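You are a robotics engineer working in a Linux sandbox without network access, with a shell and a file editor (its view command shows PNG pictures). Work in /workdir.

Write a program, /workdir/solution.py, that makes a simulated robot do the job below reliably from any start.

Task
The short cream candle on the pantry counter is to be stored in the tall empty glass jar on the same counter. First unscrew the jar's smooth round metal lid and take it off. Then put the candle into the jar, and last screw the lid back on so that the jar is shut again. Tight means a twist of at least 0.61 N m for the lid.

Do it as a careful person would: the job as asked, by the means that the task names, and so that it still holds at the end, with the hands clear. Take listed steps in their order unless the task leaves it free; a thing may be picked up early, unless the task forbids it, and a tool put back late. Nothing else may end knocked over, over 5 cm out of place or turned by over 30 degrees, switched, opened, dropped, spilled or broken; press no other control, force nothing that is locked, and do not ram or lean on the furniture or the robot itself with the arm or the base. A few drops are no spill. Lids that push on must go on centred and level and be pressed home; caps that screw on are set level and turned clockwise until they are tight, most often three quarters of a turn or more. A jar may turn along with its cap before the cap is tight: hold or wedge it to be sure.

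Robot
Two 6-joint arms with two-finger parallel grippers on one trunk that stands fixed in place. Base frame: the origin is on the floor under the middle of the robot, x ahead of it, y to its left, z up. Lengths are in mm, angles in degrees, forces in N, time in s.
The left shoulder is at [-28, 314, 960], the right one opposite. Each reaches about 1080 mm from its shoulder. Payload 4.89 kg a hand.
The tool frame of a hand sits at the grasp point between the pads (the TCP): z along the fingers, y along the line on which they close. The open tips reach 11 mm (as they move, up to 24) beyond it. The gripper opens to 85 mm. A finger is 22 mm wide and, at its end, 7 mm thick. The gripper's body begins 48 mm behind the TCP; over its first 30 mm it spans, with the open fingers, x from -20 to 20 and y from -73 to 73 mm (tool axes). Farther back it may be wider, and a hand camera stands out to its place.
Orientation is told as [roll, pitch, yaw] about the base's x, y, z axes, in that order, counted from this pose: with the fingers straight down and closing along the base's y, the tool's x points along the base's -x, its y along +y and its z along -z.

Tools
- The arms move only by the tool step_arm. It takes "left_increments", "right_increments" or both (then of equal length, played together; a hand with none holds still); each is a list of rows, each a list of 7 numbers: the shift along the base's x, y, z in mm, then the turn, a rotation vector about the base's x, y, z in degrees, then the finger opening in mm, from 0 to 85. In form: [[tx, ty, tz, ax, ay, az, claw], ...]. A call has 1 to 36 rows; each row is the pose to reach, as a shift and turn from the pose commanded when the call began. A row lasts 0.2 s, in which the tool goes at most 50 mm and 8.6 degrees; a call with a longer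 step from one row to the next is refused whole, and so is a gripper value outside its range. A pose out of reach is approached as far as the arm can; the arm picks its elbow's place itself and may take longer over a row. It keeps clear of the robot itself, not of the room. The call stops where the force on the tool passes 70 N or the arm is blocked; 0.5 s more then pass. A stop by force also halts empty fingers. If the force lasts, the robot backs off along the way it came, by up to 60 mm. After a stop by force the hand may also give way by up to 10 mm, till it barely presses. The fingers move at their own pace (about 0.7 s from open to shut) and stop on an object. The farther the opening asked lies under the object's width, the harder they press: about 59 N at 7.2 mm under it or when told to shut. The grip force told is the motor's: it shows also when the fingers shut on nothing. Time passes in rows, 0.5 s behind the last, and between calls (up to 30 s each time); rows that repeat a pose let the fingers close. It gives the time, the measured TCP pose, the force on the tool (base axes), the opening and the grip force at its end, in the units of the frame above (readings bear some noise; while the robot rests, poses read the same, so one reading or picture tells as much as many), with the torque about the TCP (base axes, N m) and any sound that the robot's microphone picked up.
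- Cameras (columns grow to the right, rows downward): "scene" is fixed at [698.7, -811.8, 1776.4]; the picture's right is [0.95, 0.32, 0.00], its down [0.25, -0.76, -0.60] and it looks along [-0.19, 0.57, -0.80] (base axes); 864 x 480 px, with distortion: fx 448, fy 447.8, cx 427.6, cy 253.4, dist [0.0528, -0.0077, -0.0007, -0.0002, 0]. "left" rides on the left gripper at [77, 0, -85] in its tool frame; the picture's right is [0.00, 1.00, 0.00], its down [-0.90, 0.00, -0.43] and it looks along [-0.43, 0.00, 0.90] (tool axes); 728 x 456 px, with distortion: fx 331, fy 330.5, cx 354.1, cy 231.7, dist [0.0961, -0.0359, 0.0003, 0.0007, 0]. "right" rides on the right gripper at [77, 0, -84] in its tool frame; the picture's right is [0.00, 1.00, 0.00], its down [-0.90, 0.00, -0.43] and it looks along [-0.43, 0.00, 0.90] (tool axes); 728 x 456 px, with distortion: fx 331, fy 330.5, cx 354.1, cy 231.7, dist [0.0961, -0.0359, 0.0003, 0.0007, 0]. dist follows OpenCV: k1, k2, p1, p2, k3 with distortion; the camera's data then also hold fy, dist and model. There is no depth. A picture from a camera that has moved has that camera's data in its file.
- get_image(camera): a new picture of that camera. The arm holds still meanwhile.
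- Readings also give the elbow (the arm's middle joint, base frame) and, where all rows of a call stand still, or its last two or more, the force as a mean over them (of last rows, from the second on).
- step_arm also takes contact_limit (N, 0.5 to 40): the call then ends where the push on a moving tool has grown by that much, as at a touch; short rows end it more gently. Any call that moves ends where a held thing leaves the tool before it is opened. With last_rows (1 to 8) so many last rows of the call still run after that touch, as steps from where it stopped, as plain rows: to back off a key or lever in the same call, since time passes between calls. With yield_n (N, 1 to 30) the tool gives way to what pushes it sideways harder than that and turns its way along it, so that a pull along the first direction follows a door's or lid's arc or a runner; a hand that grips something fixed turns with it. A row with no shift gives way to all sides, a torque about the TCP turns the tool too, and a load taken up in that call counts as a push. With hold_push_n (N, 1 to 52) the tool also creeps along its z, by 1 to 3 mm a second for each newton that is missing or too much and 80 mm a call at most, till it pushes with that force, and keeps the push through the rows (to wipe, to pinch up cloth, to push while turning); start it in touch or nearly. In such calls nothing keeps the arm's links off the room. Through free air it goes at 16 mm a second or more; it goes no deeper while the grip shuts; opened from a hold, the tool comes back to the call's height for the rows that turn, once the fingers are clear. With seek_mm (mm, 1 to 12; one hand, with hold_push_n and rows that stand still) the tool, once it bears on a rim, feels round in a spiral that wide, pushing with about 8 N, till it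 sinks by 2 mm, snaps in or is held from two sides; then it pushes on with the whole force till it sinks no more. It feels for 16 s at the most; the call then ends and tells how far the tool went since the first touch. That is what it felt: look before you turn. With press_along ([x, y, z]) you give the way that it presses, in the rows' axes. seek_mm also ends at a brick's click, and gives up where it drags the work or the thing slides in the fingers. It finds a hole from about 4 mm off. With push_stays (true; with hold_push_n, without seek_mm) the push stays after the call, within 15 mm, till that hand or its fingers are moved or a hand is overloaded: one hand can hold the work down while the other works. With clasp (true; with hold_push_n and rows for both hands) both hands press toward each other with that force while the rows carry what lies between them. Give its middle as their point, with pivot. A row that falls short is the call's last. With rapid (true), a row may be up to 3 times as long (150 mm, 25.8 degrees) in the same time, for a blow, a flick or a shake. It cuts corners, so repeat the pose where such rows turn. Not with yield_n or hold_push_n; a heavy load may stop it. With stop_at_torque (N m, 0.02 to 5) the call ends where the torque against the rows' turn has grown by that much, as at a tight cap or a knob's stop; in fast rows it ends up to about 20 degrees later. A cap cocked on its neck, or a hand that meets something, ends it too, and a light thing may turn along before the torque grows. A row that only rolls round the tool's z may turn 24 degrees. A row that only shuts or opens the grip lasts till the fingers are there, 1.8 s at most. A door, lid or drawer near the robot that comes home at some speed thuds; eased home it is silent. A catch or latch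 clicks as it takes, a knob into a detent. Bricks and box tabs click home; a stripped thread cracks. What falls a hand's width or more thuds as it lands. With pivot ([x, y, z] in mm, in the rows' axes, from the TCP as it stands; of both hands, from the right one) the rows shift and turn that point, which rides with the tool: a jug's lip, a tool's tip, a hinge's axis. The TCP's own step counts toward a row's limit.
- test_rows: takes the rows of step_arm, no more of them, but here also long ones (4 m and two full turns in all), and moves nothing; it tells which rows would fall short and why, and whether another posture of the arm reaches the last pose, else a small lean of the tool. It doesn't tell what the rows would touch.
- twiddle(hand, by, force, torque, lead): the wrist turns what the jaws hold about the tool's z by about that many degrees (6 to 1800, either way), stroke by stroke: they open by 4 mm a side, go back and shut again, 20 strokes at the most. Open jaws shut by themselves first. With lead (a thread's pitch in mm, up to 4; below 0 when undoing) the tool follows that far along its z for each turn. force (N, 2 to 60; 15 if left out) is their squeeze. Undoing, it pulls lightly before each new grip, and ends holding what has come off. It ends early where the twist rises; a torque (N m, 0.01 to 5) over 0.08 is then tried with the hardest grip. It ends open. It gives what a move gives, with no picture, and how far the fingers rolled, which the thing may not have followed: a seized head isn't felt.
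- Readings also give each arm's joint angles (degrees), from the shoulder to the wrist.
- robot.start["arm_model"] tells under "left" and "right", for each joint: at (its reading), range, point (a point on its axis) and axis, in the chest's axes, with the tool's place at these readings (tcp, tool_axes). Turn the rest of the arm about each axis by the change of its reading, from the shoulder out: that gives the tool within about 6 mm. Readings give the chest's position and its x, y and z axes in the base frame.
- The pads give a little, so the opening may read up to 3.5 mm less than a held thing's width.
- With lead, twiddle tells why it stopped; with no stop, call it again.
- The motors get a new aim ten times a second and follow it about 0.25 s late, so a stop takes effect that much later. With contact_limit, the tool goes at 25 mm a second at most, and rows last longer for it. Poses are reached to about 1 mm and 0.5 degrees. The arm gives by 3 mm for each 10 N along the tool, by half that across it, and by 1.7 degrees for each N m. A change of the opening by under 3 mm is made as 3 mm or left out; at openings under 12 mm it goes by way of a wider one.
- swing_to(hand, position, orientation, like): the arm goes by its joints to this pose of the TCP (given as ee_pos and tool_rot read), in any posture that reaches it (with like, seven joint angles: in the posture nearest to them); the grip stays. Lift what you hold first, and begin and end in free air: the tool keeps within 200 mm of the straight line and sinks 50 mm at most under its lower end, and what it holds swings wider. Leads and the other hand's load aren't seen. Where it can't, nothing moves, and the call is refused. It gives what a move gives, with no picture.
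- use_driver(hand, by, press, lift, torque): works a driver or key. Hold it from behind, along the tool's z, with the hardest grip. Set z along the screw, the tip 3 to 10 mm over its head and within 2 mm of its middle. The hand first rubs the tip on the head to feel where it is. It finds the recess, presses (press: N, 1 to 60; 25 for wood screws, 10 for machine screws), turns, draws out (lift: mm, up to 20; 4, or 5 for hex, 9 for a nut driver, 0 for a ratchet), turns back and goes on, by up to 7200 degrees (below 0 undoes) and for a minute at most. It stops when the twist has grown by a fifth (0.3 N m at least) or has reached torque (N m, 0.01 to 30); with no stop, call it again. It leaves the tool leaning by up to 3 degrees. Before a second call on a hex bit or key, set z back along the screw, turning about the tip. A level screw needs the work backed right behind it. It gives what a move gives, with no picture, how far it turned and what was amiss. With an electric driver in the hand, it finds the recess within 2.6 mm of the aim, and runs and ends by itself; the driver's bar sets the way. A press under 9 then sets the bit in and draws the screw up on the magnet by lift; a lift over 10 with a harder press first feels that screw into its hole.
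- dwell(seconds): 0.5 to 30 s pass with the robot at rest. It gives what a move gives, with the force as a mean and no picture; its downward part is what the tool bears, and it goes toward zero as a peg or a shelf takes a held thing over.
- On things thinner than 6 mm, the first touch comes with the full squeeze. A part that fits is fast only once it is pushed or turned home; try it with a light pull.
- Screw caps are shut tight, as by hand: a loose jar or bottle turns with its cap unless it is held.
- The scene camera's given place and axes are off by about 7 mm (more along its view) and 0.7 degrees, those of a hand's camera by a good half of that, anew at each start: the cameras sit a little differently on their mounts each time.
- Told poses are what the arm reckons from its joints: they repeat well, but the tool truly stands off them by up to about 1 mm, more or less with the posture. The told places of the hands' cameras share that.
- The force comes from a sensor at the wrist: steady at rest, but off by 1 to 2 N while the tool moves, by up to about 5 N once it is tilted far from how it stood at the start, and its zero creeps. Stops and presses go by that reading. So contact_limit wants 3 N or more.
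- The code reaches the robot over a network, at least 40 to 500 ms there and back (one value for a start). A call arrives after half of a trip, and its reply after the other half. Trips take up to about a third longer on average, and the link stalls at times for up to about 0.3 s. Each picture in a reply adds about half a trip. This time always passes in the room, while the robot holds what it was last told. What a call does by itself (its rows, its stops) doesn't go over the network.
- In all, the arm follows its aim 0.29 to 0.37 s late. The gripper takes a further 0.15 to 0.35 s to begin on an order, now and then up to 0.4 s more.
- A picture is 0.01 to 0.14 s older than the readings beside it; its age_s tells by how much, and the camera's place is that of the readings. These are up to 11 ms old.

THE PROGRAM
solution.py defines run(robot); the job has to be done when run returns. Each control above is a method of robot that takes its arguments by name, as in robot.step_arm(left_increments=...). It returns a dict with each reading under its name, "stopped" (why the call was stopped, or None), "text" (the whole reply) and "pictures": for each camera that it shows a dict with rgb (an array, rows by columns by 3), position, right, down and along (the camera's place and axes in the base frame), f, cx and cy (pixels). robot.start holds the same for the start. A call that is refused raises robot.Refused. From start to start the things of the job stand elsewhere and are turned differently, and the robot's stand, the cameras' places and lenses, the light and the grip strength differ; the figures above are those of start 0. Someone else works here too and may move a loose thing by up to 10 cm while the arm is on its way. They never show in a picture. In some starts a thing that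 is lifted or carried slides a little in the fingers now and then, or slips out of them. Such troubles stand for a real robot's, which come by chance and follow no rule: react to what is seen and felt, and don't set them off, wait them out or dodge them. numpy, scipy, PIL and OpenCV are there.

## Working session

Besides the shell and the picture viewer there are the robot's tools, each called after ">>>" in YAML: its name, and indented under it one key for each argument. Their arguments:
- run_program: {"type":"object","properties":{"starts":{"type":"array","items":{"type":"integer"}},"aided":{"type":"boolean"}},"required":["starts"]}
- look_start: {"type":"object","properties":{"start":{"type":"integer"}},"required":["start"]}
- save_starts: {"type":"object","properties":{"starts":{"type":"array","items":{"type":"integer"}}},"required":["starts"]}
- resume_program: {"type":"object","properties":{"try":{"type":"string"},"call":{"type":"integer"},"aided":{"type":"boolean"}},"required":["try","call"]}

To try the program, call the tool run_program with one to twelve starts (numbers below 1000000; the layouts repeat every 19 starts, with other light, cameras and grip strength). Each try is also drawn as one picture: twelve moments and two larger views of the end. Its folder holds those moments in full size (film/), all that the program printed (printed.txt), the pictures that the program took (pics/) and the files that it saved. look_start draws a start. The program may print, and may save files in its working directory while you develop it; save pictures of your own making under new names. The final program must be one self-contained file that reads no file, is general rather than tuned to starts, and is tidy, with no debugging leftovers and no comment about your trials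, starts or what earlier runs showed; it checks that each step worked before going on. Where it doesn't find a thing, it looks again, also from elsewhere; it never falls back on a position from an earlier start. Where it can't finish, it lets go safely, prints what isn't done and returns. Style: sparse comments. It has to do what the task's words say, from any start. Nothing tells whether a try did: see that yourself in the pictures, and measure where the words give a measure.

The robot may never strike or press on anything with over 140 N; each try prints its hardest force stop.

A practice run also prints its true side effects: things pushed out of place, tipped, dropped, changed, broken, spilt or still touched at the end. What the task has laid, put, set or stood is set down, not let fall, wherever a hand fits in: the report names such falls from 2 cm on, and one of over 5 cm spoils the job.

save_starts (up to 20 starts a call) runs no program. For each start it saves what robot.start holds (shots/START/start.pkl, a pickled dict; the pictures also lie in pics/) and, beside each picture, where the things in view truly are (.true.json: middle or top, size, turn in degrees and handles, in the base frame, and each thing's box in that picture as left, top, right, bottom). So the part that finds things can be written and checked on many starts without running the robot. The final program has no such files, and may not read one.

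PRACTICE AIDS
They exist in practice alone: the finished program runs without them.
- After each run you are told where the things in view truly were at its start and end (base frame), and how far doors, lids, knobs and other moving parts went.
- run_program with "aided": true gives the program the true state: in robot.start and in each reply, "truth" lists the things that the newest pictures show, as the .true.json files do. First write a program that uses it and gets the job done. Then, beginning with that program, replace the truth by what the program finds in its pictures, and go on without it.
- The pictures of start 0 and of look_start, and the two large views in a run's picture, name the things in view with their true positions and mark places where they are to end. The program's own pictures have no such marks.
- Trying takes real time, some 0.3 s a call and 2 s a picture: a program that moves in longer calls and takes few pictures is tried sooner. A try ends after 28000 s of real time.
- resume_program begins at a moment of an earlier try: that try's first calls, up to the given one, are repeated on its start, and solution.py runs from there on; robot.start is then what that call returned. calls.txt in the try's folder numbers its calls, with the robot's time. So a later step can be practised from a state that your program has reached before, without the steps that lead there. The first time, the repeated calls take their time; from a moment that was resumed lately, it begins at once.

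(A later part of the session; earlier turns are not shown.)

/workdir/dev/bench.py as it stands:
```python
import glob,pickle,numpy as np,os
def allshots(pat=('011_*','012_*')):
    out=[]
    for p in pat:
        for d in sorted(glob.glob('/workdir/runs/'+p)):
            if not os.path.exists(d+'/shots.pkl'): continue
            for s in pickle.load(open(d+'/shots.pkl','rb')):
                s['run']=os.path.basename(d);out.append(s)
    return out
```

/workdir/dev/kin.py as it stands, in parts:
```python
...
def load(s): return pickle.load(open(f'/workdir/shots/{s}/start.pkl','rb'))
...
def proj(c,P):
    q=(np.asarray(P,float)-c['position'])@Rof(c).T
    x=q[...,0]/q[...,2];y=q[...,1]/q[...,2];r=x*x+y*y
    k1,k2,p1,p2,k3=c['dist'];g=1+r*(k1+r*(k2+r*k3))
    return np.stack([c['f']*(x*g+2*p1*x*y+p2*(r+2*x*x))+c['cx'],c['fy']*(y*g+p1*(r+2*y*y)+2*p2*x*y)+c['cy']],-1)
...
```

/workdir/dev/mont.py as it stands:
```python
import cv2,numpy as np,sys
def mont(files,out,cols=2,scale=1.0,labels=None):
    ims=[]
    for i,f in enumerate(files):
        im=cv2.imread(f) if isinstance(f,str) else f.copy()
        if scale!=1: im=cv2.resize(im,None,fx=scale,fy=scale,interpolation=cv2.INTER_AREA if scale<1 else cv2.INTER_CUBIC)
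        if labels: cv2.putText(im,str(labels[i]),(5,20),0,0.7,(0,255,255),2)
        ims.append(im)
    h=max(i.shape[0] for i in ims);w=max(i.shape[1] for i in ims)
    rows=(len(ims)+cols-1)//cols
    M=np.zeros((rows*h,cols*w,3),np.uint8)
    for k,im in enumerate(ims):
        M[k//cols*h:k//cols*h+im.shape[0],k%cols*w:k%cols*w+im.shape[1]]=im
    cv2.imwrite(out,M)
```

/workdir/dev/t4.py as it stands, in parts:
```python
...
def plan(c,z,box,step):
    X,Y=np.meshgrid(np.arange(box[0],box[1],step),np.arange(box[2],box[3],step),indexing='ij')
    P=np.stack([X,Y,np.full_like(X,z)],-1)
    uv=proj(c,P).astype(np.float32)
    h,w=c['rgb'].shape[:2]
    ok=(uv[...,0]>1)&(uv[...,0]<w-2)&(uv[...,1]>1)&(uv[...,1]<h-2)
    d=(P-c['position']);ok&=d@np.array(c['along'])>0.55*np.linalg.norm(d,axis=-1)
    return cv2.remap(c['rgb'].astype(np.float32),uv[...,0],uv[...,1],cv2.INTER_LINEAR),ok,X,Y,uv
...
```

```bash
cd /workdir/dev; cat > t5.py <<'E'
import pickle,numpy as np
rows=pickle.load(open('cand.pkl','rb'))
def sc(r): return r[3]*np.clip((r[5]-2*r[4])/(r[4]+.02)/4,0,1)*(r[8]>-.5)*(r[6]<.25)
f=lambda r:print('%.2f'%sc(r),r[0][-2:],r[1],'ring %.2f sd %.3f wick %.2f yel %.3f red %.3f br %.2f d %.0f xy %.0f %.0f uv %.0f %.0f D %.0f'%r[3:])
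T=sorted([r for r in rows if r[2] and r[3]>-1 and r[1] in('s0','s1','c0','c1')],key=sc)
for r in T[:8]: f(r)
print('FALSE')
for r in sorted([r for r in rows if not r[2]],key=sc)[::-1][:10]: f(r)
E
python t5.py
```

```text
0.00 26 s1 ring 0.40 sd 0.743 wick 0.04 yel 0.060 red 0.020 br -0.62 d 5 xy 807 -269 uv 347 272 D 458
0.36 25 s0 ring 0.61 sd 0.046 wick 0.25 yel 0.054 red 0.013 br -0.10 d 5 xy 731 -412 uv 438 219 D 435
0.46 28 s1 ring 0.46 sd 0.006 wick 0.36 yel 0.008 red 0.001 br -0.00 d 4 xy 653 -480 uv 159 158 D 455
0.48 32 c0 ring 0.64 sd 0.059 wick 0.36 yel 0.062 red 0.018 br -0.06 d 4 xy 724 -247 uv 350 187 D 244
0.50 27 s1 ring 0.50 sd 0.026 wick 0.41 yel 0.031 red 0.005 br 0.03 d 5 xy 688 -548 uv 108 187 D 499
0.51 25 c1 ring 0.51 sd 0.064 wick 0.92 yel 0.067 red 0.015 br -0.10 d 7 xy 732 -410 uv 365 256 D 153
0.52 32 s1 ring 0.63 sd 0.047 wick 0.32 yel 0.061 red 0.020 br -0.08 d 3 xy 725 -247 uv 363 216 D 421
0.53 32 c1 ring 0.53 sd 0.065 wick 1.09 yel 0.063 red 0.021 br -0.08 d 2 xy 728 -247 uv 348 261 D 154
FALSE
0.86 25 s2 ring 0.86 sd 0.036 wick 0.36 yel 0.040 red 0.006 br 0.03 d 17 xy 729 -400 uv 20 216 D 581
0.24 26 j0 ring 0.53 sd 0.031 wick 0.16 yel 0.012 red 0.008 br -0.11 d 256 xy 610 -106 uv 539 165 D 306
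0.23 26 s1 ring 0.23 sd 0.039 wick 0.41 yel 0.006 red -0.008 br -0.16 d 131 xy 680 -253 uv 359 182 D 404
0.23 22 j1 ring 0.52 sd 0.030 wick 0.15 yel 0.014 red 0.015 br -0.09 d 309 xy 622 -103 uv 548 76 D 289
0.23 23 s1 ring 0.46 sd 0.025 wick 0.14 yel 0.017 red 0.014 br -0.11 d 141 xy 621 -97 uv 501 128 D 423
0.23 26 j1 ring 0.52 sd 0.030 wick 0.15 yel 0.005 red 0.012 br -0.12 d 244 xy 623 -108 uv 562 76 D 293
0.22 26 j2 ring 0.60 sd 0.024 wick 0.11 yel 0.007 red 0.008 br -0.09 d 224 xy 637 -123 uv 442 312 D 316
0.21 36 j0 ring 0.49 sd 0.028 wick 0.14 yel 0.015 red 0.010 br -0.07 d 300 xy 612 -157 uv 528 168 D 304
0.20 23 c0 ring 0.56 sd 0.034 wick 0.14 yel 0.017 red 0.011 br -0.07 d 136 xy 622 -101 uv 546 104 D 264
0.19 30 j0 ring 0.49 sd 0.032 wick 0.14 yel 0.006 red 0.005 br -0.10 d 349 xy 652 -115 uv 587 214 D 344
```

```bash
cd /workdir/dev; cat > t6.py <<'E'
from bench import *
from kin import *
import cv2
from mont import mont
S=[s for s in allshots() if s['cam']=='right' and s['tag'] in('j2','j3')][::3]
S2=[s for s in allshots(('005_*','006_*','007_*','008_*')) if s['cam']=='right' and s['tag']!='start']
print([(s['run'][:3],s['tag'],s['truth']['lid']['centre'],s['read']['right_ee_pos']) for s in S2])
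ims=[];lab=[]
for s in S+S2[:8]:
    c=s['pic'];T=s['truth']['lid']['centre']
    uv=proj(c,[T[0],T[1],T[2]+7]).astype(int)
    im=cv2.getRectSubPix(c['rgb'][...,::-1].copy(),(280,280),(float(uv[0]),float(uv[1])))
    ims.append(im);lab.append(s['run'][:3]+s['run'][-2:]+s['tag'])
mont(ims,'m.jpg',5,1,lab)
E
time python t6.py
```

```text
[('005', '', [658.0, -181.0, 1072.0], [658.6, -181.0, 1078.6]), ('005', '', [690.0, -340.0, 1068.0], [690.1, -340.3, 1074.8]), ('005', '', [688.0, -339.0, 882.0], [689.8, -339.8, 952.5]), ('005', '', [688.0, -339.0, 882.0], [689.5, -339.7, 1110.0]), ('005', '', [688.0, -339.0, 882.0], [659.1, -181.4, 1110.2]), ('005', '', [688.0, -339.0, 882.0], [631.9, -586.0, 935.6]), ('005', '', [688.0, -339.0, 882.0], [631.9, -586.0, 935.9]), ('005', '', [688.0, -339.0, 882.0], [631.8, -585.9, 975.2]), ('005', '', [688.0, -339.0, 882.0], [659.6, -181.1, 1119.9]), ('005', '', [688.0, -339.0, 882.0], [658.9, -181.1, 1071.3]), ('006', '', [690.0, -340.0, 882.0], [658.5, -181.4, 1112.8]), ('006', '', [689.0, -339.0, 882.0], [688.2, -339.0, 893.6]), ('006', '', [659.0, -180.0, 1105.0], [659.1, -181.5, 1079.8]), ('007', '', [689.0, -339.0, 906.0], [687.9, -339.2, 917.9]), ('007', '', [689.0, -339.0, 934.0], [687.9, -339.0, 945.5]), ('007', '', [690.0, -339.0, 961.0], [688.6, -338.7, 971.9]), ('007', '', [689.0, -339.0, 987.0], [688.1, -338.8, 999.1]), ('007', '', [689.0, -339.0, 1015.0], [688.2, -339.0, 1026.7]), ('007', '', [689.0, -339.0, 1041.0], [687.8, -338.6, 1053.0]), ('007', '', [689.0, -339.0, 1069.0], [687.7, -338.9, 1080.1]), ('008', '', [689.0, -339.0, 1068.0], [687.7, -339.2, 1079.6]), ('008', '', [690.0, -339.0, 908.0], [688.7, -339.0, 919.9]), ('008', '', [689.0, -339.0, 1068.0], [687.7, -339.2, 1079.9]), ('008', '', [689.0, -339.0, 908.0],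 [687.3, -338.9, 920.2]), ('008', '', [690.0, -339.0, 1072.0], [688.3, -338.7, 1080.0]), ('008', '', [689.0, -339.0, 918.0], [688.2, -339.2, 919.9]), ('008', '', [689.0, -339.0, 1079.0], [687.8, -339.2, 1080.2]), ('008', '', [690.0, -339.0, 918.0], [688.2, -338.8, 920.0])]
real	0m0.587s
user	0m0.553s
sys	0m0.181s
```

View /workdir/dev/m.jpg

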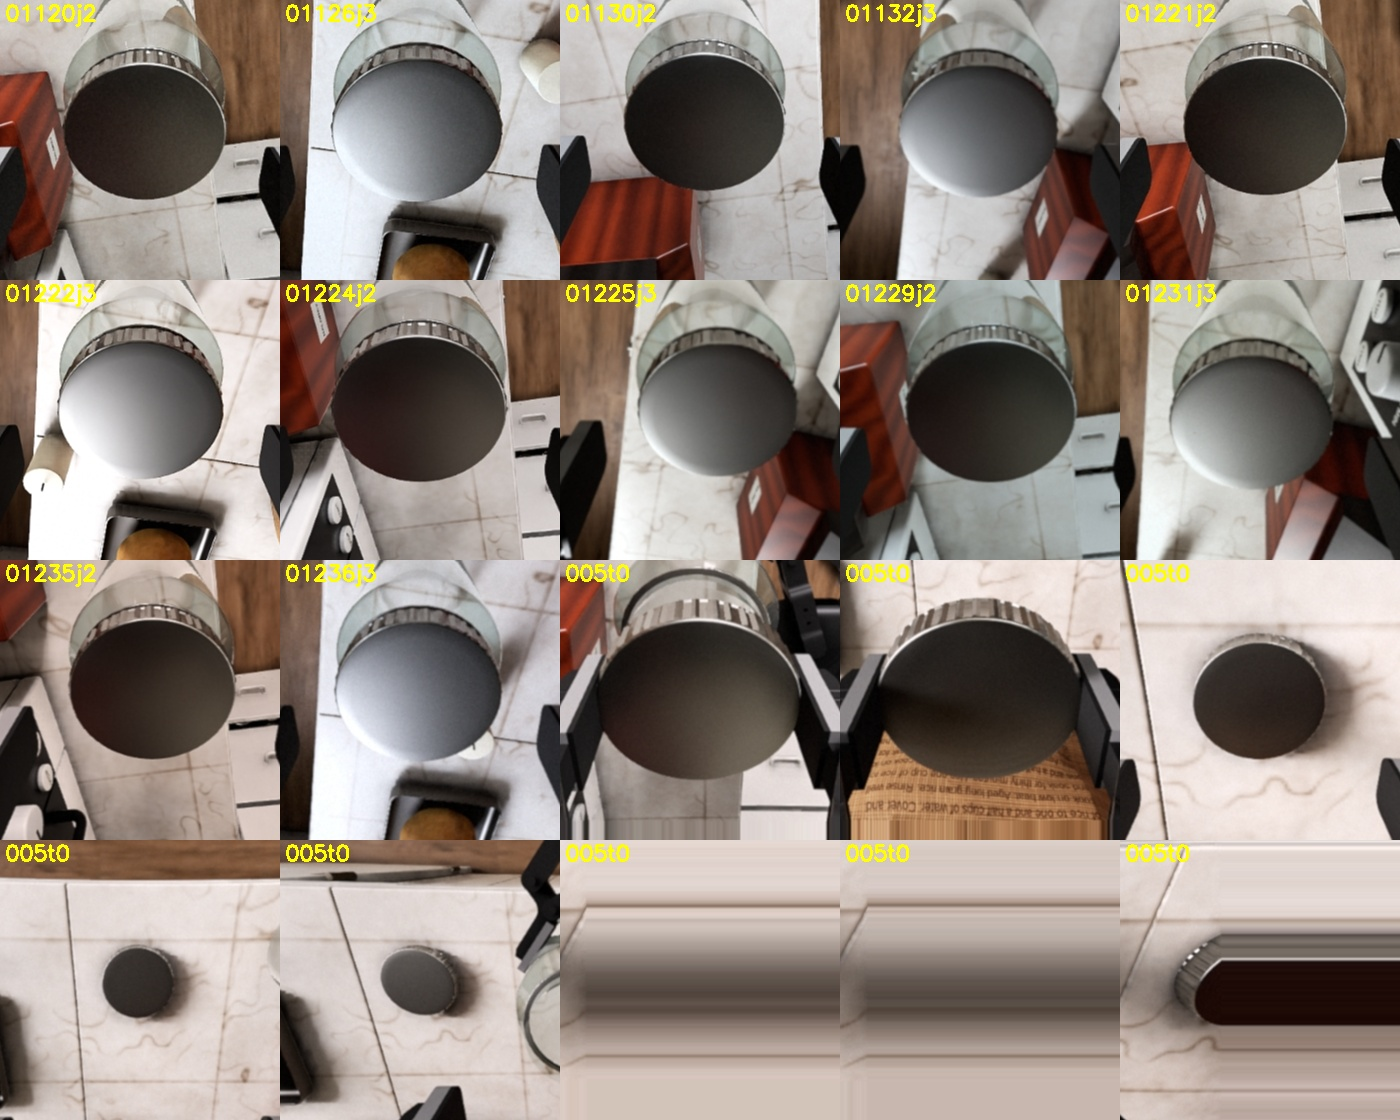

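```bash
cd /workdir/dev; cat > p1.py <<'E'
"""Stores the candle in the glass jar: lid off, candle in, lid on and tight.

The left hand holds the jar from the side; the right hand looks and does the rest.
"""
import cv2
import numpy as np
from scipy import ndimage
from scipy.optimize import least_squares
from scipy.spatial.transform import Rotation

COUNTER = 875.0
JAR_RADIUS, JAR_TOP = 41.0, COUNTER + 174
LID_RADIUS, LID_FACE, LID_HEIGHT, LID_TOP = 33.5, 32.6, 14.0, COUNTER + 177
CANDLE_RADIUS, CANDLE_TOP = 19.0, COUNTER + 52
WORK_AREA = (560, 960, -860, 260)


def unit(degrees):
    angle = np.radians(degrees)
    return np.stack([np.cos(angle), np.sin(angle)], -1)


def at_height(xy, z):
    xy = np.asarray(xy, float)
    return np.concatenate([xy, np.full(xy.shape[:-1] + (1,), z)], -1)


def grid(box, step):
    axes = np.arange(box[0], box[1], step), np.arange(box[2], box[3], step)
    return np.stack(np.meshgrid(*axes, indexing="ij"), -1).astype(float)


def around(xy, reach):
    return xy[0] - reach, xy[0] + reach, xy[1] - reach, xy[1] + reach


def distance(a, b):
    return np.linalg.norm(np.subtract(a, b), axis=-1)


class View:
    """A picture in log colours with its camera; mount corrects the camera's told place and axes."""

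    def __init__(self, picture, mount):
        self.colour = np.log(picture["rgb"].astype(np.float32) + 20)
        self.white = np.percentile(self.colour[::4, ::4], 95, axis=(0, 1))
        self.matrix = np.array([[picture["f"], 0, picture["cx"]], [0, picture["fy"], picture["cy"]], [0, 0, 1]])
        self.dist = np.array(picture["dist"], float)
        self.told_position = np.array(picture["position"], float)
        self.told_axes = np.array([picture["right"], picture["down"], picture["along"]], float)
        self.remount(mount)

    def remount(self, mount):
        self.position = self.told_position + mount[:3] @ self.told_axes
        self.axes = Rotation.from_rotvec(mount[3:], degrees=True).as_matrix() @ self.told_axes

    def project(self, points):
        """Pixels of the points; those far outside the picture get -1."""
        q = (points - self.position) @ self.axes.T
        ahead = q[..., 2] > 0.55 * np.linalg.norm(q, axis=-1)
        x, y = (q[..., i] / np.maximum(q[..., 2], 1) for i in (0, 1))
        k1, k2, p1, p2, k3 = self.dist
        r = x * x + y * y
        gain = 1 + r * (k1 + r * (k2 + r * k3))
        bent = np.stack([x * gain + 2 * p1 * x * y + p2 * (r + 2 * x * x),
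                         y * gain + 2 * p2 * x * y + p1 * (r + 2 * y * y)], -1)
        pixels = bent * np.diag(self.matrix)[:2] + self.matrix[:2, 2]
        return np.where(ahead[..., None], pixels, -1).astype(np.float32)

    def on_plane(self, pixels, point, normal=(0, 0, 1)):
        flat = cv2.undistortPoints(pixels.reshape(-1, 1, 2).astype(float), self.matrix, self.dist)
        rays = at_height(flat[:, 0], 1) @ self.axes
        return self.position + rays * ((point - self.position) @ normal / (rays @ normal))[:, None]

    def sample(self, points, image=None):
        """The picture at a grid of points, and which of them it shows."""
        pixels = self.project(points)
        shown = ((pixels > 1) & (pixels < np.array(self.colour.shape[1::-1]) - 2)).all(-1)
        return cv2.remap(self.colour if image is None else image, pixels, None, cv2.INTER_LINEAR), shown

    def bare_counter(self):
        """Mask of the pale, colourless pixels clear of the open fingers."""
        relative = cv2.medianBlur(self.colour, 5) - self.white
        mask = (relative.mean(-1) > -1.0) & (np.ptp(relative, axis=-1) < 0.16)
        mask = cv2.morphologyEx(mask.astype(np.uint8), cv2.MORPH_CLOSE, np.ones((5, 5)))
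        rows, columns = np.indices(mask.shape)
        mask[(rows > self.matrix[1, 2] + 50) & (abs(columns - self.matrix[0, 2]) > 100)] = 0
        return cv2.morphologyEx(mask, cv2.MORPH_OPEN, np.ones((7, 7)))


def band(inner, outer):
    n = int(outer) + 1
    radius = np.hypot(*np.mgrid[-n:n + 1, -n:n + 1])
    kernel = ((radius >= inner) & (radius <= outer)).astype(np.float32)
    return kernel / kernel.sum()


def ring_score(plan, shown, radius, faint):
    """How fully edges of either sign run along a circle about each cell, and each cell's edginess."""
    du, dv = np.gradient(cv2.GaussianBlur(plan, (0, 0), 0.9), axis=(0, 1))
    energy = (du * du + dv * dv).sum(-1) + faint ** 2
    n = int(radius) + 3
    u, v = np.mgrid[-n:n + 1, -n:n + 1]
    ring = np.exp(-(np.hypot(u, v) - radius) ** 2)
    ring /= ring.sum()
    twice = 2 * np.arctan2(v, u)
    score = (cv2.filter2D((du * du - dv * dv).sum(-1) / energy * shown, -1, ring * np.cos(twice))
             + cv2.filter2D((2 * du * dv).sum(-1) / energy * shown, -1, ring * np.sin(twice)))
    return score, 1 - faint ** 2 / energy


def best_cell(score, cells):
    index = np.unravel_index(score.argmax(), score.shape)
    return float(score[index]), cells[index]


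def spot_lid(view, top, box, step=1.5):
    """Score and place of the likeliest smooth disc of the lid's size at this height."""
    cells = grid(box, step)
    plan, shown = view.sample(at_height(cells, top))
    ring, edges = ring_score(plan, shown, LID_FACE / step, 0.03)
    face = band(0, 0.75 * LID_FACE / step)
    rough = cv2.filter2D(edges, -1, face)
    return best_cell((ring - 0.5 * rough) * (cv2.filter2D(shown * 1.0, -1, face) > 0.99), cells)


def spot_candle(view, top, box):
    """Score and place of the likeliest pale, smooth disc with a dark wick at this height."""
    cells = grid(box, 1)
    plan, shown = view.sample(at_height(cells, top))
    ring, _ = ring_score(plan, shown, CANDLE_RADIUS, 0.01)
    relative = (plan - view.white).astype(np.float32)
    grey, wax = relative.mean(-1), band(8, 15)
    level = cv2.filter2D(grey, -1, wax)
    spread = np.sqrt(np.maximum(cv2.filter2D(grey * grey, -1, wax) - level ** 2, 0))
    wick = level - cv2.erode(cv2.GaussianBlur(grey, (0, 0), 0.7), np.uint8(band(0, 4) > 0))
    pale = (level > -0.7) & (cv2.filter2D(np.ptp(relative, axis=-1), -1, wax) < 0.25)
    whole = cv2.filter2D(shown * 1.0, -1, wax) > 0.99
    return best_cell(ring * np.clip((wick - 2 * spread) / (4 * spread + 0.08), 0, 1) * pale * whole, cells)


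def lid_rim(view, centre, reach=4.0):
    """Pixels of the first clear edge met on the way out from the middle of the lid's face."""
    radii = np.arange(LID_FACE - reach, LID_FACE + reach, 0.2)
    spokes = unit(np.arange(0, 360, 4))
    points = at_height(centre[:2] + spokes[:, None] * radii[:, None], centre[2])
    colours, shown = view.sample(points)
    slope = np.linalg.norm(ndimage.gaussian_filter1d(colours, 1.5, axis=1, order=1), axis=-1)
    peak = (slope == ndimage.maximum_filter1d(slope, 5, axis=1)) & shown
    peak &= slope > np.maximum(0.4 * slope.max(1, keepdims=True), 0.012)
    found = peak.any(1)
    return view.project(points[found, peak.argmax(1)[found]])


def fit_lid(view, guess):
    """Centre of the lid's face, its lean in degrees, and the rim pixels that agree; None if few do."""
    def misfit(pose):
        normal = np.array([*pose[3:], 1]) / np.linalg.norm([*pose[3:], 1])
        return distance(view.on_plane(rim, pose[:3], normal), pose[:3]) - LID_FACE

    pose = np.array([*guess, 0, 0], float)
    for reach in (5.0, 3.0):
        rim = lid_rim(view, pose[:3], reach)
        if len(rim) < 40:
            return None
        pose = least_squares(misfit, pose, loss="cauchy", f_scale=0.3, x_scale=[1, 1, 1, 0.02, 0.02]).x
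    good = abs(misfit(pose)) < 0.6
    return (pose[:3], np.degrees(np.arctan(np.hypot(*pose[3:]))), rim[good]) if good.sum() >= 40 else None


def fit_mount(sightings, centre):
    """The camera mount with which all (view, rim) sightings show one level lid, and their misfit."""
    def misfit(values):
        lid = at_height(values[6:8], LID_TOP)
        errors = [values[:3] * 0.3, values[3:6] * 3.0, [(values[8] - LID_FACE) * 5]]
        for view, rim in sightings:
            view.remount(values[:6])
            errors.append(distance(view.on_plane(rim, lid), lid) - values[8])
        return np.concatenate(errors)

    fit = least_squares(misfit, np.r_[np.zeros(6), centre, LID_FACE])
    return fit.x[:6], np.sqrt(np.mean(fit.fun[7:] ** 2)), fit.x
E
cat > t7.py <<'E'
from bench import *
from p1 import *
import time,collections
S=[s for s in allshots() if s['cam']=='right' and s['tag']!='start']
runs=collections.defaultdict(dict)
for s in S: runs[s['run']][s['tag']]=s
for r,D in runs.items():
    sight=[];out=[]
    T=np.array(D['j1']['truth']['lid']['centre'][:2])
    for tag in('j0','j1','j2','j3'):
        v=View(D[tag]['pic'],np.zeros(6))
        sc,xy=spot_lid(v,LID_TOP,around(T,130))
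        f=fit_lid(v,[*xy,LID_TOP])
        out.append('%s %.2f n%s l%.0f'%(tag,sc,len(f[2]) if f else 0,f[1] if f else 0))
        if f: sight.append((v,f[2]))
    m,e,x=fit_mount(sight,xy)
    errs=[]
    for tag in('c0','c1'):
        if tag in D:
            v=View(D[tag]['pic'],m);C=np.array(D[tag]['truth']['candle']['centre'][:2])
            sc,xy=spot_candle(v,CANDLE_TOP,around(C,130));errs.append(('%.2f'%sc,(xy-C).round().tolist()))
    v=View(D['j2']['pic'],m);f=fit_lid(v,[*T,LID_TOP])
    print(r[-2:],*out,'| J',(x[6:8]-T).round(1),'R %.2f e %.2f'%(x[8],e),m.round(1),errs,(f[0]-[*T,LID_TOP]).round(1),round(f[1],1))
E
time python t7.py
```

```text
20 j0 0.45 n87 l1 j1 0.72 n89 l1 j2 0.55 n90 l0 j3 0.38 n79 l2 | J [-1.   0.5] R 32.81 e 0.27 [-1.1  0.3 -1.5  0.2 -0.3 -0.1] [('0.65', [-1.0, 0.0])] [-1.   0.1  0.5] 0.5
26 j0 0.61 n85 l0 j1 0.78 n90 l1 j2 0.63 n90 l0 j3 0.23 n76 l0 | J [0.  0.1] R 32.77 e 0.20 [ 1.   1.8  3.5 -0.2 -0.1 -0.1] [('0.60', [-1.0, -1.0])] [ 0.  -0.2  0.4] 0.4
27 j0 0.62 n85 l0 j1 0.84 n90 l1 j2 0.56 n90 l1 j3 0.34 n71 l1 | J [0.6 0. ] R 32.67 e 0.27 [-1.9  2.  -1.9 -0.2 -0.1 -0. ] [('0.70', [0.0, 0.0]), ('0.70', [0.0, -1.0])] [ 0.7  0.1 -0. ] 0.9
30 j0 0.33 n59 l1 j1 0.78 n90 l1 j2 0.56 n89 l1 j3 0.30 n85 l1 | J [-0.2 -0.5] R 32.71 e 0.24 [-1.1  4.2 -2.6 -0.1  0.2  0. ] [('0.66', [0.0, 0.0])] [-0.1 -0.5  0.1] 0.9
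32 j0 0.39 n84 l1 j1 0.61 n85 l1 j2 0.48 n89 l1 j3 0.20 n73 l1 | J [0.1 0. ] R 32.39 e 0.29 [ 1.3  1.1 -4.5 -0.1  0.2 -0.2] [('0.65', [-1.0, -1.0]), ('0.54', [-1.0, -1.0])] [ 0.3  0.6 -0.8] 0.9
34 j0 0.55 n84 l0 j1 0.83 n90 l1 j2 0.51 n90 l1 j3 0.25 n78 l1 | J [-0.   0.4] R 32.68 e 0.21 [ 0.2 -1.7  7.4  0.1 -0.2 -0.1] [('0.70', [-1.0, 0.0]), ('0.66', [0.0, 0.0])] [-0.   0.1  0.5] 0.7
21 j0 0.76 n90 l1 j1 0.76 n90 l1 j2 0.49 n89 l1 j3 0.33 n80 l0 | J [ 0.  -0.1] R 32.66 e 0.20 [-1.3  2.3 -1.2  0.2  0.3  0. ] [('0.62', [0.0, 0.0])] [ 0.2 -0.1 -0.1] 0.8
22 j0 0.56 n79 l0 j1 0.86 n90 l1 j2 0.61 n90 l1 j3 0.20 n66 l1 | J [-0.4  0. ] R 32.82 e 0.22 [ 0.3  0.3  0.2  0.4  0.3 -0.1] [('0.59', [-2.0, -1.0]), ('0.66', [-1.0, -2.0])] [-0.3 -0.5  0.7] 0.6
23 j0 0.43 n72 l1 j1 0.66 n89 l1 j2 0.57 n88 l1 j3 0.26 n77 l1 | J [ 0.6 -0.7] R 32.52 e 0.23 [-4.4  1.1 -0.4  0.  -0.   0.1] [('0.69', [0.0, -2.0]), ('0.68', [0.0, -1.0])] [ 0.6 -0.5 -0.3] 0.5
24 j0 0.65 n89 l0 j1 0.80 n88 l0 j2 0.58 n89 l1 j3 0.28 n74 l0 | J [0.2 0.5] R 32.71 e 0.22 [0.2 2.7 7.3 0.1 0.1 0.2] [('0.62', [0.0, 1.0]), ('0.62', [0.0, 0.0])] [0.4 0.3 0.4] 0.9Traceback (most recent call last):
  File "/workdir/dev/t7.py", line 23, in <module>
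    print(r[-2:],*out,'| J',(x[6:8]-T).round(1),'R %.2f e %.2f'%(x[8],e),m.round(1),errs,(f[0]-[*T,LID_TOP]).round(1),round(f[1],1))
                                                                                          ~^^^
TypeError: 'NoneType' object is not subscriptable

real	0m2.568s
user	0m2.250s
sys	0m0.404s
```

```bash
cd /workdir/dev; cat > t8.py <<'E'
from bench import *
from p1 import *
from mont import mont
S=[s for s in allshots(('012_start25','011_start32','012_start22')) if s['cam']=='right' and s['tag'] in('j1','j2','j3')]
ims=[]
for s in S:
    T=np.array(s['truth']['lid']['centre'][:2])
    v=View(s['pic'],np.zeros(6))
    sc,xy=spot_lid(v,LID_TOP,around(T,130))
    f=fit_lid(v,[*xy,LID_TOP]);print(s['run'],s['tag'],round(sc,2),xy-T,f and (f[0].round(1),f[1],len(f[2])))
    im=cv2.resize(s['pic']['rgb'][...,::-1],None,fx=2,fy=2,interpolation=cv2.INTER_CUBIC)
    for p in lid_rim(v,np.r_[xy,LID_TOP],5): cv2.circle(im,(int(p[0]*2+1),int(p[1]*2+1)),2,(0,0,255),-1)
    if f:
        for p in f[2]: cv2.circle(im,(int(p[0]*2+1),int(p[1]*2+1)),1,(0,255,0),-1)
    ims.append(im[330:730,500:920])
mont(ims,'m.jpg',3)
E
time python t8.py
```

```text
012_start25 j1 0.48 [-4.   6.5] (array([ 673. ,  100.1, 1046.8]), np.float64(0.9376130410062036), 78)
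012_start25 j2 0.54 [-5.5 -1. ] (array([ 665. ,   95.1, 1047.6]), np.float64(1.2305343734835232), 89)
012_start25 j3 0.26 [  0.5 -73. ] None
011_start32 j1 0.61 [-5.5 -1. ] (array([ 660.2,   92.1, 1046.2]), np.float64(0.6441801360748821), 85)
011_start32 j2 0.48 [ 2. -1.] (array([ 659.4,   94.6, 1046.9]), np.float64(0.9240817204407362), 89)
011_start32 j3 0.2 [-2.5  2. ] (array([ 657.6,   91.8, 1048.1]), np.float64(1.469631454789765), 73)
012_start22 j1 0.86 [-1.   0.5] (array([ 693. , -236.3, 1052.5]), np.float64(0.983364619666957), 90)
012_start22 j2 0.61 [-1. -1.] (array([ 694.1, -238.5, 1052.2]), np.float64(0.9458433704978477), 90)
012_start22 j3 0.2 [2. 2.] (array([ 694.7, -235. , 1052.9]), np.float64(0.818237765245555), 66)
real	0m0.504s
user	0m0.636s
sys	0m0.080s
```

View /workdir/dev/m.jpg

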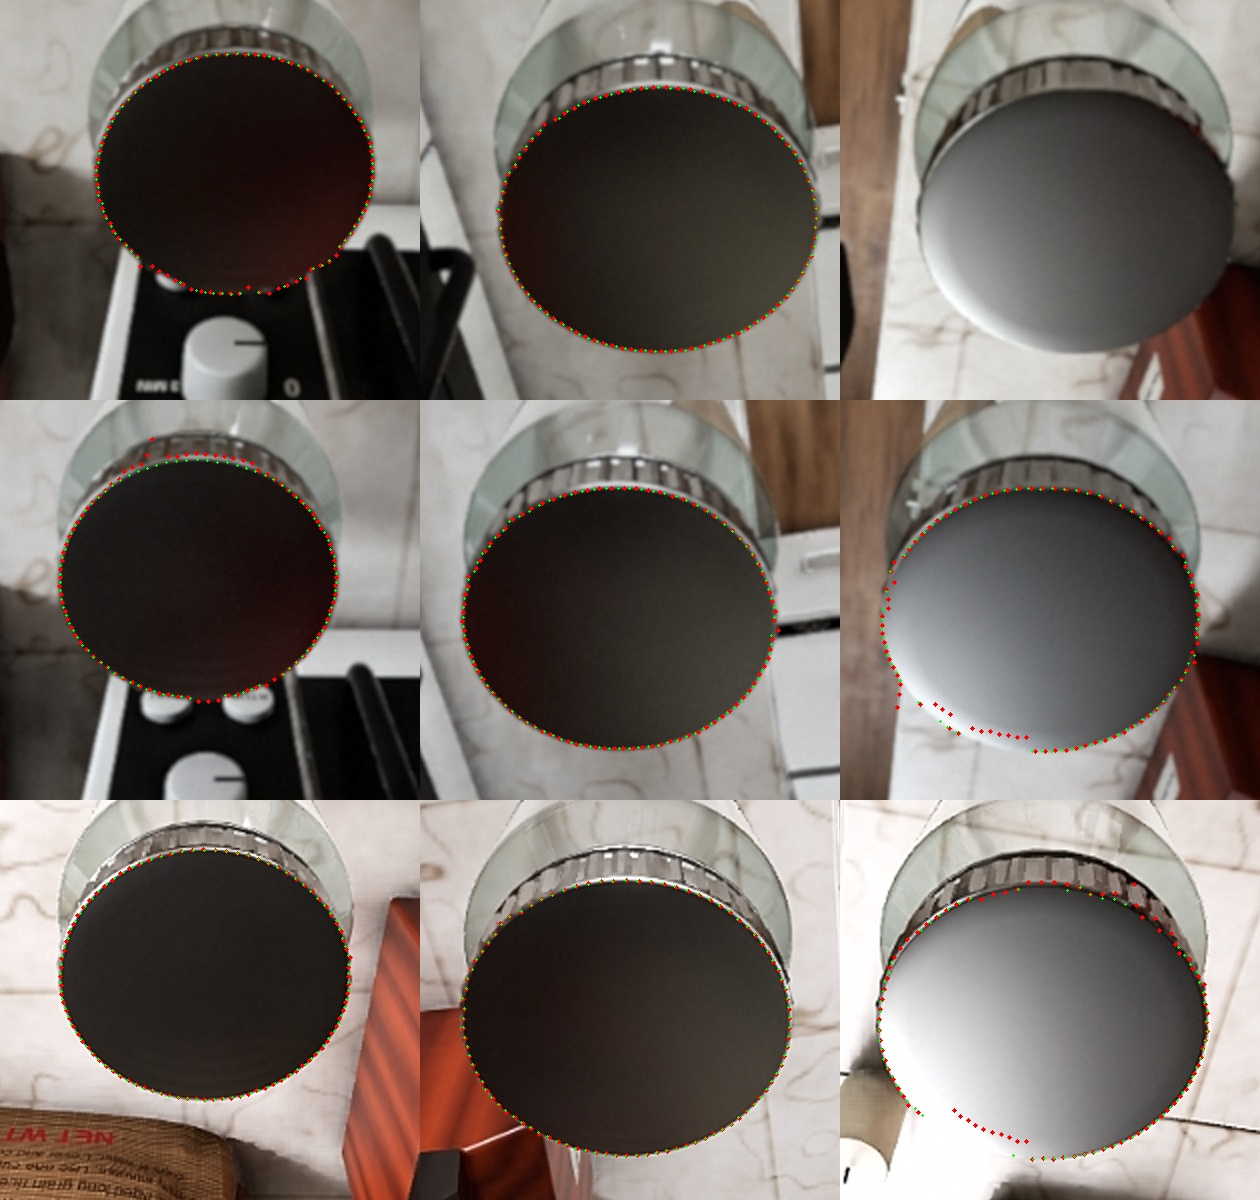

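```bash
cd /workdir/dev; python - <<'E'
s=open('p1.py').read()
a=s.index('def ring_score');b=s.index('def spot_candle')
s=s[:a]+'''def ring_score(plan, shown, radius, faint):
    """How fully edges of either sign run along a circle about each cell."""
    du, dv = np.gradient(cv2.GaussianBlur(plan, (0, 0), 0.9), axis=(0, 1))
    weight = shown / ((du * du + dv * dv).sum(-1) + faint ** 2)
    n = int(radius) + 3
    u, v = np.mgrid[-n:n + 1, -n:n + 1]
    ring = np.exp(-(np.hypot(u, v) - radius) ** 2)
    ring /= ring.sum()
    twice = 2 * np.arctan2(v, u)
    return (cv2.filter2D((du * du - dv * dv).sum(-1) * weight, -1, ring * np.cos(twice))
            + cv2.filter2D((2 * du * dv).sum(-1) * weight, -1, ring * np.sin(twice)))


def peaks(score, cells, least, count):
    tops = np.argwhere((score == ndimage.maximum_filter(score, 9)) & (score > least))
    return sorted(((float(score[i, j]), cells[i, j]) for i, j in tops), key=lambda peak: -peak[0])[:count]


'''+s[b:]
s=s.replace("ring, _ = ring_score","ring = ring_score").replace("    return best_cell(ring * np.clip((wick - 2 * spread) / (4 * spread + 0.08), 0, 1) * pale * whole, cells)","    return peaks(ring * np.clip((wick - 2 * spread) / (4 * spread + 0.08), 0, 1) * pale * whole, cells, 0.15, 3)")
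s=s.replace('"""Score and place of the likeliest pale, smooth disc with a dark wick at this height."""','"""Scores and places of the likeliest pale, smooth discs with a dark wick at this height."""')
a=s.index('def fit_lid');b=s.index('def fit_mount')
s=s[:a]+'''def fit_lid(view, guess):
    """The lid whose face lies near the guess, or None if no smooth disc of its size is there."""
    def misfit(pose):
        normal = np.array([*pose[3:], 1]) / np.linalg.norm([*pose[3:], 1])
        return distance(view.on_plane(rim, pose[:3], normal), pose[:3]) - LID_FACE

    pose = np.array([*guess, 0, 0], float)
    for reach in (5.0, 3.0):
        rim = lid_rim(view, pose[:3], reach)
        if len(rim) < 40:
            return None
        pose = least_squares(misfit, pose, loss="cauchy", f_scale=0.3, x_scale=[1, 1, 1, 0.02, 0.02], max_nfev=30).x
    rim = rim[abs(misfit(pose)) < 0.6]
    face = view.sample(at_height(grid(around(pose, 19), 1), pose[2]))[0].mean(-1)
    detail = cv2.GaussianBlur(face, (0, 0), 1) - cv2.GaussianBlur(face, (0, 0), 3)
    rough = detail[4:-4, 4:-4].std()
    return Lid(pose[:3], np.degrees(np.arctan(np.hypot(*pose[3:]))), rim, rough) if len(rim) >= 40 else None


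def spot_lid(view, tops, box, step=1.5):
    """The best supported lid with its face near one of these heights, or None."""
    cells, lids = grid(box, step), []
    for top in tops:
        ring = ring_score(*view.sample(at_height(cells, top)), LID_FACE / step, 0.03)
        lids += [fit_lid(view, [*xy, top]) for _, xy in peaks(ring, cells, 0.4, 3)]
    lids = [lid for lid in lids if lid and min(abs(lid.centre[2] - top) for top in tops) < 9]
    return lids


'''+s[b:]
s=s.replace("import cv2\n","from collections import namedtuple\n\nimport cv2\n",1).replace("\n\ndef unit(",'\nLid = namedtuple("Lid", "centre lean rim rough")\n\n\ndef unit(',1).replace("32.6","32.7")
open('p1.py','w').write(s)
E
cat > t7.py <<'E'
from bench import *
from p1 import *
import time,collections
S=[s for s in allshots() if s['cam']=='right' and s['tag']!='start']
runs=collections.defaultdict(dict)
for s in S: runs[s['run']][s['tag']]=s
TR=[];FA=[]
for r,D in runs.items():
    sight=[];out=[]
    T=np.array(D['j1']['truth']['lid']['centre'][:2])
    for tag in('s0','s1','s2','j0','j1','j2','j3'):
        v=View(D[tag]['pic'],np.zeros(6))
        L=spot_lid(v,(LID_TOP-6,LID_TOP+6),WORK_AREA if tag[0]=='s' else around(T,130))
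        good=[l for l in L if distance(l.centre[:2],T)<14];FA+=[(r[-2:],tag,len(l.rim),round(l.rough,3),round(l.lean),l.centre.round().tolist()) for l in L if distance(l.centre[:2],T)>=14]
        f=max(good,key=lambda l:len(l.rim)) if good else None
        out.append('%d/%.0f'%(len(f.rim),f.rough*1000) if f else '-')
        if f and tag in('j0','j1','j2'): sight.append((v,f.rim))
    m,e,x=fit_mount(sight,T+3)
    v=View(D['j2']['pic'],m);f=fit_lid(v,[*T,LID_TOP])
    print(r[-2:],*out,'| J',(x[6:8]-T).round(1),'R %.2f e %.2f'%(x[8],e),(f.centre-[*T,LID_TOP]).round(1),round(f.lean,1))
print(FA)
for s in allshots(('005_*','006_*')):
    if s['cam']=='right' and s['tag']!='start':
        v=View(s['pic'],np.zeros(6));T=s['truth']['lid']['centre'];J=s['truth']['empty jar']['centre']
        print(T,[(l.centre.round().tolist(),len(l.rim),round(l.rough,3),round(l.lean)) for l in spot_lid(v,(T[2]+7,),around(T,60))],'| mouth',[(l.centre.round().tolist(),len(l.rim),round(l.rough,3)) for l in spot_lid(v,(1052,),around(J,40))])
E
time python t7.py
```

```text
20 - 88/16 79/10 87/9 89/10 90/8 78/5 | J [-0.9  0.5] R 32.83 e 0.21 [-0.8  0.1  0.5] 0.5
26 85/18 90/12 73/7 85/8 90/11 90/8 77/5 | J [0.  0.1] R 32.80 e 0.19 [ 0.1 -0.2  0.4] 0.5
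27 - 90/6 83/3 85/4 90/4 90/4 72/3 | J [0.5 0.1] R 32.70 e 0.23 [0.6 0.1 0.1] 1.0
30 85/13 86/10 - 59/6 90/8 90/7 84/4 | J [-0.3 -0.6] R 32.71 e 0.19 [-0.2 -0.6  0.1] 0.8
32 - - 90/7 82/7 87/8 89/5 73/3 | J [ 0.1 -0.1] R 32.62 e 0.22 [ 0.3  0.1 -0.1] 0.9
34 - 90/5 64/3 86/4 90/5 90/5 79/3 | J [-0.1  0.4] R 32.73 e 0.19 [-0.1  0.   0.6] 0.6
21 65/12 90/11 56/4 90/10 90/9 90/7 82/4 | J [0.1 0. ] R 32.73 e 0.16 [ 0.3 -0.1  0.1] 0.9
22 63/7 90/7 77/3 79/4 90/5 90/5 71/3 | J [-0.2  0.1] R 32.85 e 0.17 [-0.2 -0.3  0.7] 0.8
23 - 65/15 90/14 73/12 89/12 89/8 76/4 | J [ 0.7 -0.8] R 32.59 e 0.18 [ 0.7 -0.6 -0.2] 0.3
24 - 87/6 86/4 89/5 89/5 89/5 72/3 | J [0.2 0.6] R 32.76 e 0.21 [0.3 0.4 0.4] 1.1
25 - - 90/7 75/6 81/7 89/4 78/3 | J [ 0.6 -0.1] R 32.73 e 0.23 [ 0.7 -0.3  0.4] 1.0
28 - 84/7 90/6 84/6 81/6 87/4 68/3 | J [-1.2  0.5] R 32.56 e 0.24 [-1.   0.5  0.1] 1.2
29 - 87/6 84/4 82/6 89/5 89/5 75/3 | J [ 0.1 -0.2] R 32.50 e 0.25 [ 0.1 -0.1  0. ] 1.1
31 - 72/12 75/12 68/5 81/9 84/10 54/3 | J [0.2 0.4] R 32.50 e 0.26 [ 0.4  0.8 -0.4] 0.8
33 - 89/5 78/3 84/5 86/4 88/5 67/3 | J [0.7 0.1] R 32.71 e 0.20 [ 0.8 -0.1  0.3] 0.5
35 - 86/6 88/5 84/5 84/7 85/4 77/2 | J [ 0.7 -0.8] R 32.61 e 0.25 [ 0.9 -0.9 -0. ] 1.0
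36 89/13 90/12 - 78/7 90/9 89/8 76/4 | J [ 0.1 -0.2] R 32.61 e 0.22 [ 0.1 -0.2  0.2] 0.9
37 - 51/371 90/10 76/10 84/11 87/6 74/4 | J [ 0.7 -0.1] R 32.50 e 0.23 [ 0.7  0.2 -0.3] 0.5
[('20', 's0', 56, np.float32(0.029), 5, [717.0, -540.0, 1050.0]), ('20', 'j0', 52, np.float32(0.166), 3, [670.0, -171.0, 1044.0]), ('20', 'j1', 51, np.float32(0.053), 7, [685.0, -172.0, 1041.0]), ('20', 'j1', 49, np.float32(0.083), 2, [820.0, -231.0, 1038.0]), ('26', 's0', 64, np.float32(0.041), 3, [695.0, -611.0, 1038.0]), ('26', 'j3', 57, np.float32(0.086), 1, [797.0, -229.0, 1045.0]), ('27', 'j1', 42, np.float32(0.061), 2, [807.0, -274.0, 1039.0]), ('27', 'j3', 41, np.float32(0.066), 2, [839.0, -229.0, 1049.0]), ('30', 'j0', 40, np.float32(0.224), 2, [665.0, -449.0, 1042.0]), ('30', 'j1', 42, np.float32(0.047), 4, [741.0, -417.0, 1040.0]), ('30', 'j2', 46, np.float32(0.087), 3, [749.0, -326.0, 1040.0]), ('32', 's0', 61, np.float32(0.026), 10, [686.0, -539.0, 1058.0]), ('32', 'j0', 43, np.float32(0.105), 2, [637.0, 93.0, 1045.0]), ('34', 's0', 58, np.float32(0.027), 11, [686.0, -540.0, 1059.0]), ('34', 's2', 41, np.float32(0.08), 5, [704.0, -71.0, 1048.0]), ('34', 'j3', 48, np.float32(0.072), 2, [780.0, -216.0, 1055.0]), ('21', 's0', 45, np.float32(0.039), 7, [681.0, -527.0, 1067.0]), ('21', 's0', 56, np.float32(0.038), 10, [681.0, -604.0, 1059.0]), ('21', 'j3', 43, np.float32(0.076), 2, [695.0, -340.0, 1038.0]), ('22', 's0', 50, np.float32(0.034), 11, [682.0, -605.0, 1058.0]), ('22', 'j1', 40, np.float32(0.061), 2, [678.0, -236.0, 1048.0]), ('22', 'j3', 44, np.float32(0.086), 2, [792.0, -213.0, 1052.0]), ('23', 's0', 63, np.float32(0.031), 7, [689.0, -532.0, 1047.0]), ('23', 's0', 68, np.float32(0.027), 5, [690.0, -538.0, 1043.0]), ('23', 'j0', 42, np.float32(0.256), 2, [730.0, 82.0, 1053.0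]), ('23', 'j1', 48, np.float32(0.072), 7, [642.0, 10.0, 1043.0]), ('23', 'j2', 43, np.float32(0.161), 2, [536.0, 99.0, 1050.0]), ('24', 's0', 58, np.float32(0.032), 9, [687.0, -533.0, 1047.0]), ('24', 's0', 53, np.float32(0.032), 11, [682.0, -606.0, 1057.0]), ('24', 's2', 41, np.float32(0.238), 6, [729.0, 67.0, 1061.0]), ('24', 'j1', 45, np.float32(0.051), 6, [653.0, -75.0, 1050.0]), ('24', 'j1', 50, np.float32(0.042), 3, [653.0, -75.0, 1054.0]), ('25', 's0', 49, np.float32(0.041), 6, [686.0, -594.0, 1056.0]), ('25', 'j1', 55, np.float32(0.074), 6, [657.0, 99.0, 1042.0]), ('28', 's0', 54, np.float32(0.033), 11, [682.0, -603.0, 1057.0]), ('28', 'j1', 46, np.float32(0.067), 6, [642.0, -53.0, 1047.0]), ('29', 's2', 51, np.float32(0.069), 5, [706.0, -70.0, 1042.0]), ('29', 'j0', 49, np.float32(0.064), 0, [738.0, -205.0, 1042.0]), ('31', 'j1', 40, np.float32(0.367), 3, [815.0, 54.0, 1037.0]), ('33', 's0', 57, np.float32(0.04), 0, [693.0, -607.0, 1048.0]), ('33', 's0', 52, np.float32(0.034), 11, [683.0, -608.0, 1061.0]), ('35', 's0', 41, np.float32(0.039), 1, [825.0, -572.0, 1047.0]), ('35', 'j1', 44, np.float32(0.057), 4, [647.0, -67.0, 1048.0]), ('35', 'j1', 49, np.float32(0.056), 3, [647.0, -67.0, 1049.0]), ('36', 's0', 53, np.float32(0.033), 3, [685.0, -565.0, 1057.0]), ('36', 'j2', 50, np.float32(0.105), 7, [686.0, -312.0, 1044.0]), ('37', 'j3', 46, np.float32(0.003), 8, [646.0, -1.0, 1039.0])]
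[658.0, -181.0, 1072.0] [([659.0, -178.0, 1080.0], 82, np.float32(0.006), 1)] | mouth []
[690.0, -340.0, 1068.0] [([693.0, -340.0, 1076.0], 77, np.float32(0.017), 1)] | mouth []
[688.0, -339.0, 882.0] [([691.0, -340.0, 889.0], 90, np.float32(0.006), 1)] | mouth []
[688.0, -339.0, 882.0] [([692.0, -341.0, 887.0], 82, np.float32(0.007), 2)] | mouth []
[688.0, -339.0, 882.0] [([693.0, -343.0, 887.0], 83, np.float32(0.006), 2)] | mouth [([648.0, -181.0, 1050.0], 54, np.float32(0.037))]
[688.0, -339.0, 882.0] [] | mouth []
[688.0, -339.0, 882.0] [] | mouth []
[688.0, -339.0, 882.0] [] | mouth []
[688.0, -339.0, 882.0] [([693.0, -344.0, 886.0], 76, np.float32(0.005), 2)] | mouth []
[688.0, -339.0, 882.0] [([692.0, -342.0, 888.0], 78, np.float32(0.005), 2)] | mouth []
[690.0, -340.0, 882.0] [([694.0, -343.0, 887.0], 78, np.float32(0.005), 2)] | mouth [([647.0, -181.0, 1052.0], 50, np.float32(0.045))]
[689.0, -339.0, 882.0] [([692.0, -339.0, 889.0], 81, np.float32(0.011), 1)] | mouth []
[659.0, -180.0, 1105.0] [] | mouth []
real	0m17.475s
user	0m16.606s
sys	0m1.129s
```

```bash
cd /workdir/dev; python - <<'E'
s=open('p1.py').read()
s=s.replace("if len(rim) >= 40 else None\n\n\ndef spot_lid","if len(rim) >= 50 and rough < 0.024 else None\n\n\ndef spot_lid")
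s=s.replace("    return Lid(pose[:3], np.degrees(np.arctan(np.hypot(*pose[3:]))), rim, rough) if len(rim) >= 50 and rough < 0.024 else None\n","""    if len(rim) < 50 or rough > 0.024:
        return None
    return Lid(pose[:3], np.degrees(np.arctan(np.hypot(*pose[3:]))), rim, len(rim) - 1000 * rough)
""").replace('"centre lean rim rough"','"centre lean rim score"').replace("    return lids\n","    return max(lids, key=lambda lid: lid.score, default=None)\n")
open('p1.py','w').write(s)
E
cat > t9.py <<'E'
from bench import *
from p1 import *
from mont import mont
import time,collections
S=[s for s in allshots(('011_start2[067]','011_start3[024]','012_start2[58]','012_start3[35]')) if s['cam']=='right' and s['tag']!='start']
runs=collections.defaultdict(dict)
for s in S: runs[s['run']][s['tag']]=s
ims=[];lab=[]
cells=grid(WORK_AREA,5)
for r,D in runs.items():
    bare=np.zeros(cells.shape[:2],bool);op=bare.copy()
    for tag in('s0','s1','s2','j0','j1','j2','c0'):
        v=View(D[tag]['pic'],np.zeros(6));m=v.bare_counter()
        for z,l in((COUNTER,bare),(COUNTER+85,op)):
            val,sh=v.sample(at_height(cells,z),m);l|=(val>0)&sh
    im=np.dstack([bare*255,op*255,op*255]).astype(np.uint8)
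    im=cv2.resize(im,None,fx=3,fy=3,interpolation=cv2.INTER_NEAREST)
    P=lambda p:(int((p[1]-WORK_AREA[2])*.6),int((p[0]-WORK_AREA[0])*.6))
    T=D['c0']['truth']
    for k,t in T.items():
        if k in('candle','empty jar'): cv2.circle(im,P(t['centre']),int(t['size'][0]*.3),(0,0,255),2)
        if k in('slotted wooden block','rice sack','roll pan'):
            b=cv2.boxPoints((tuple(t['centre'][:2]),tuple(t['size'][:2]),t['yaw']))
            cv2.polylines(im,[np.array([P(p) for p in b])],True,(0,160,0),1)
    ims.append(im);lab.append(r[-2:])
mont(ims,'m.jpg',2,1,lab)
E
time python t9.py
```

```text
real	0m3.346s
user	0m3.289s
sys	0m0.249s
```

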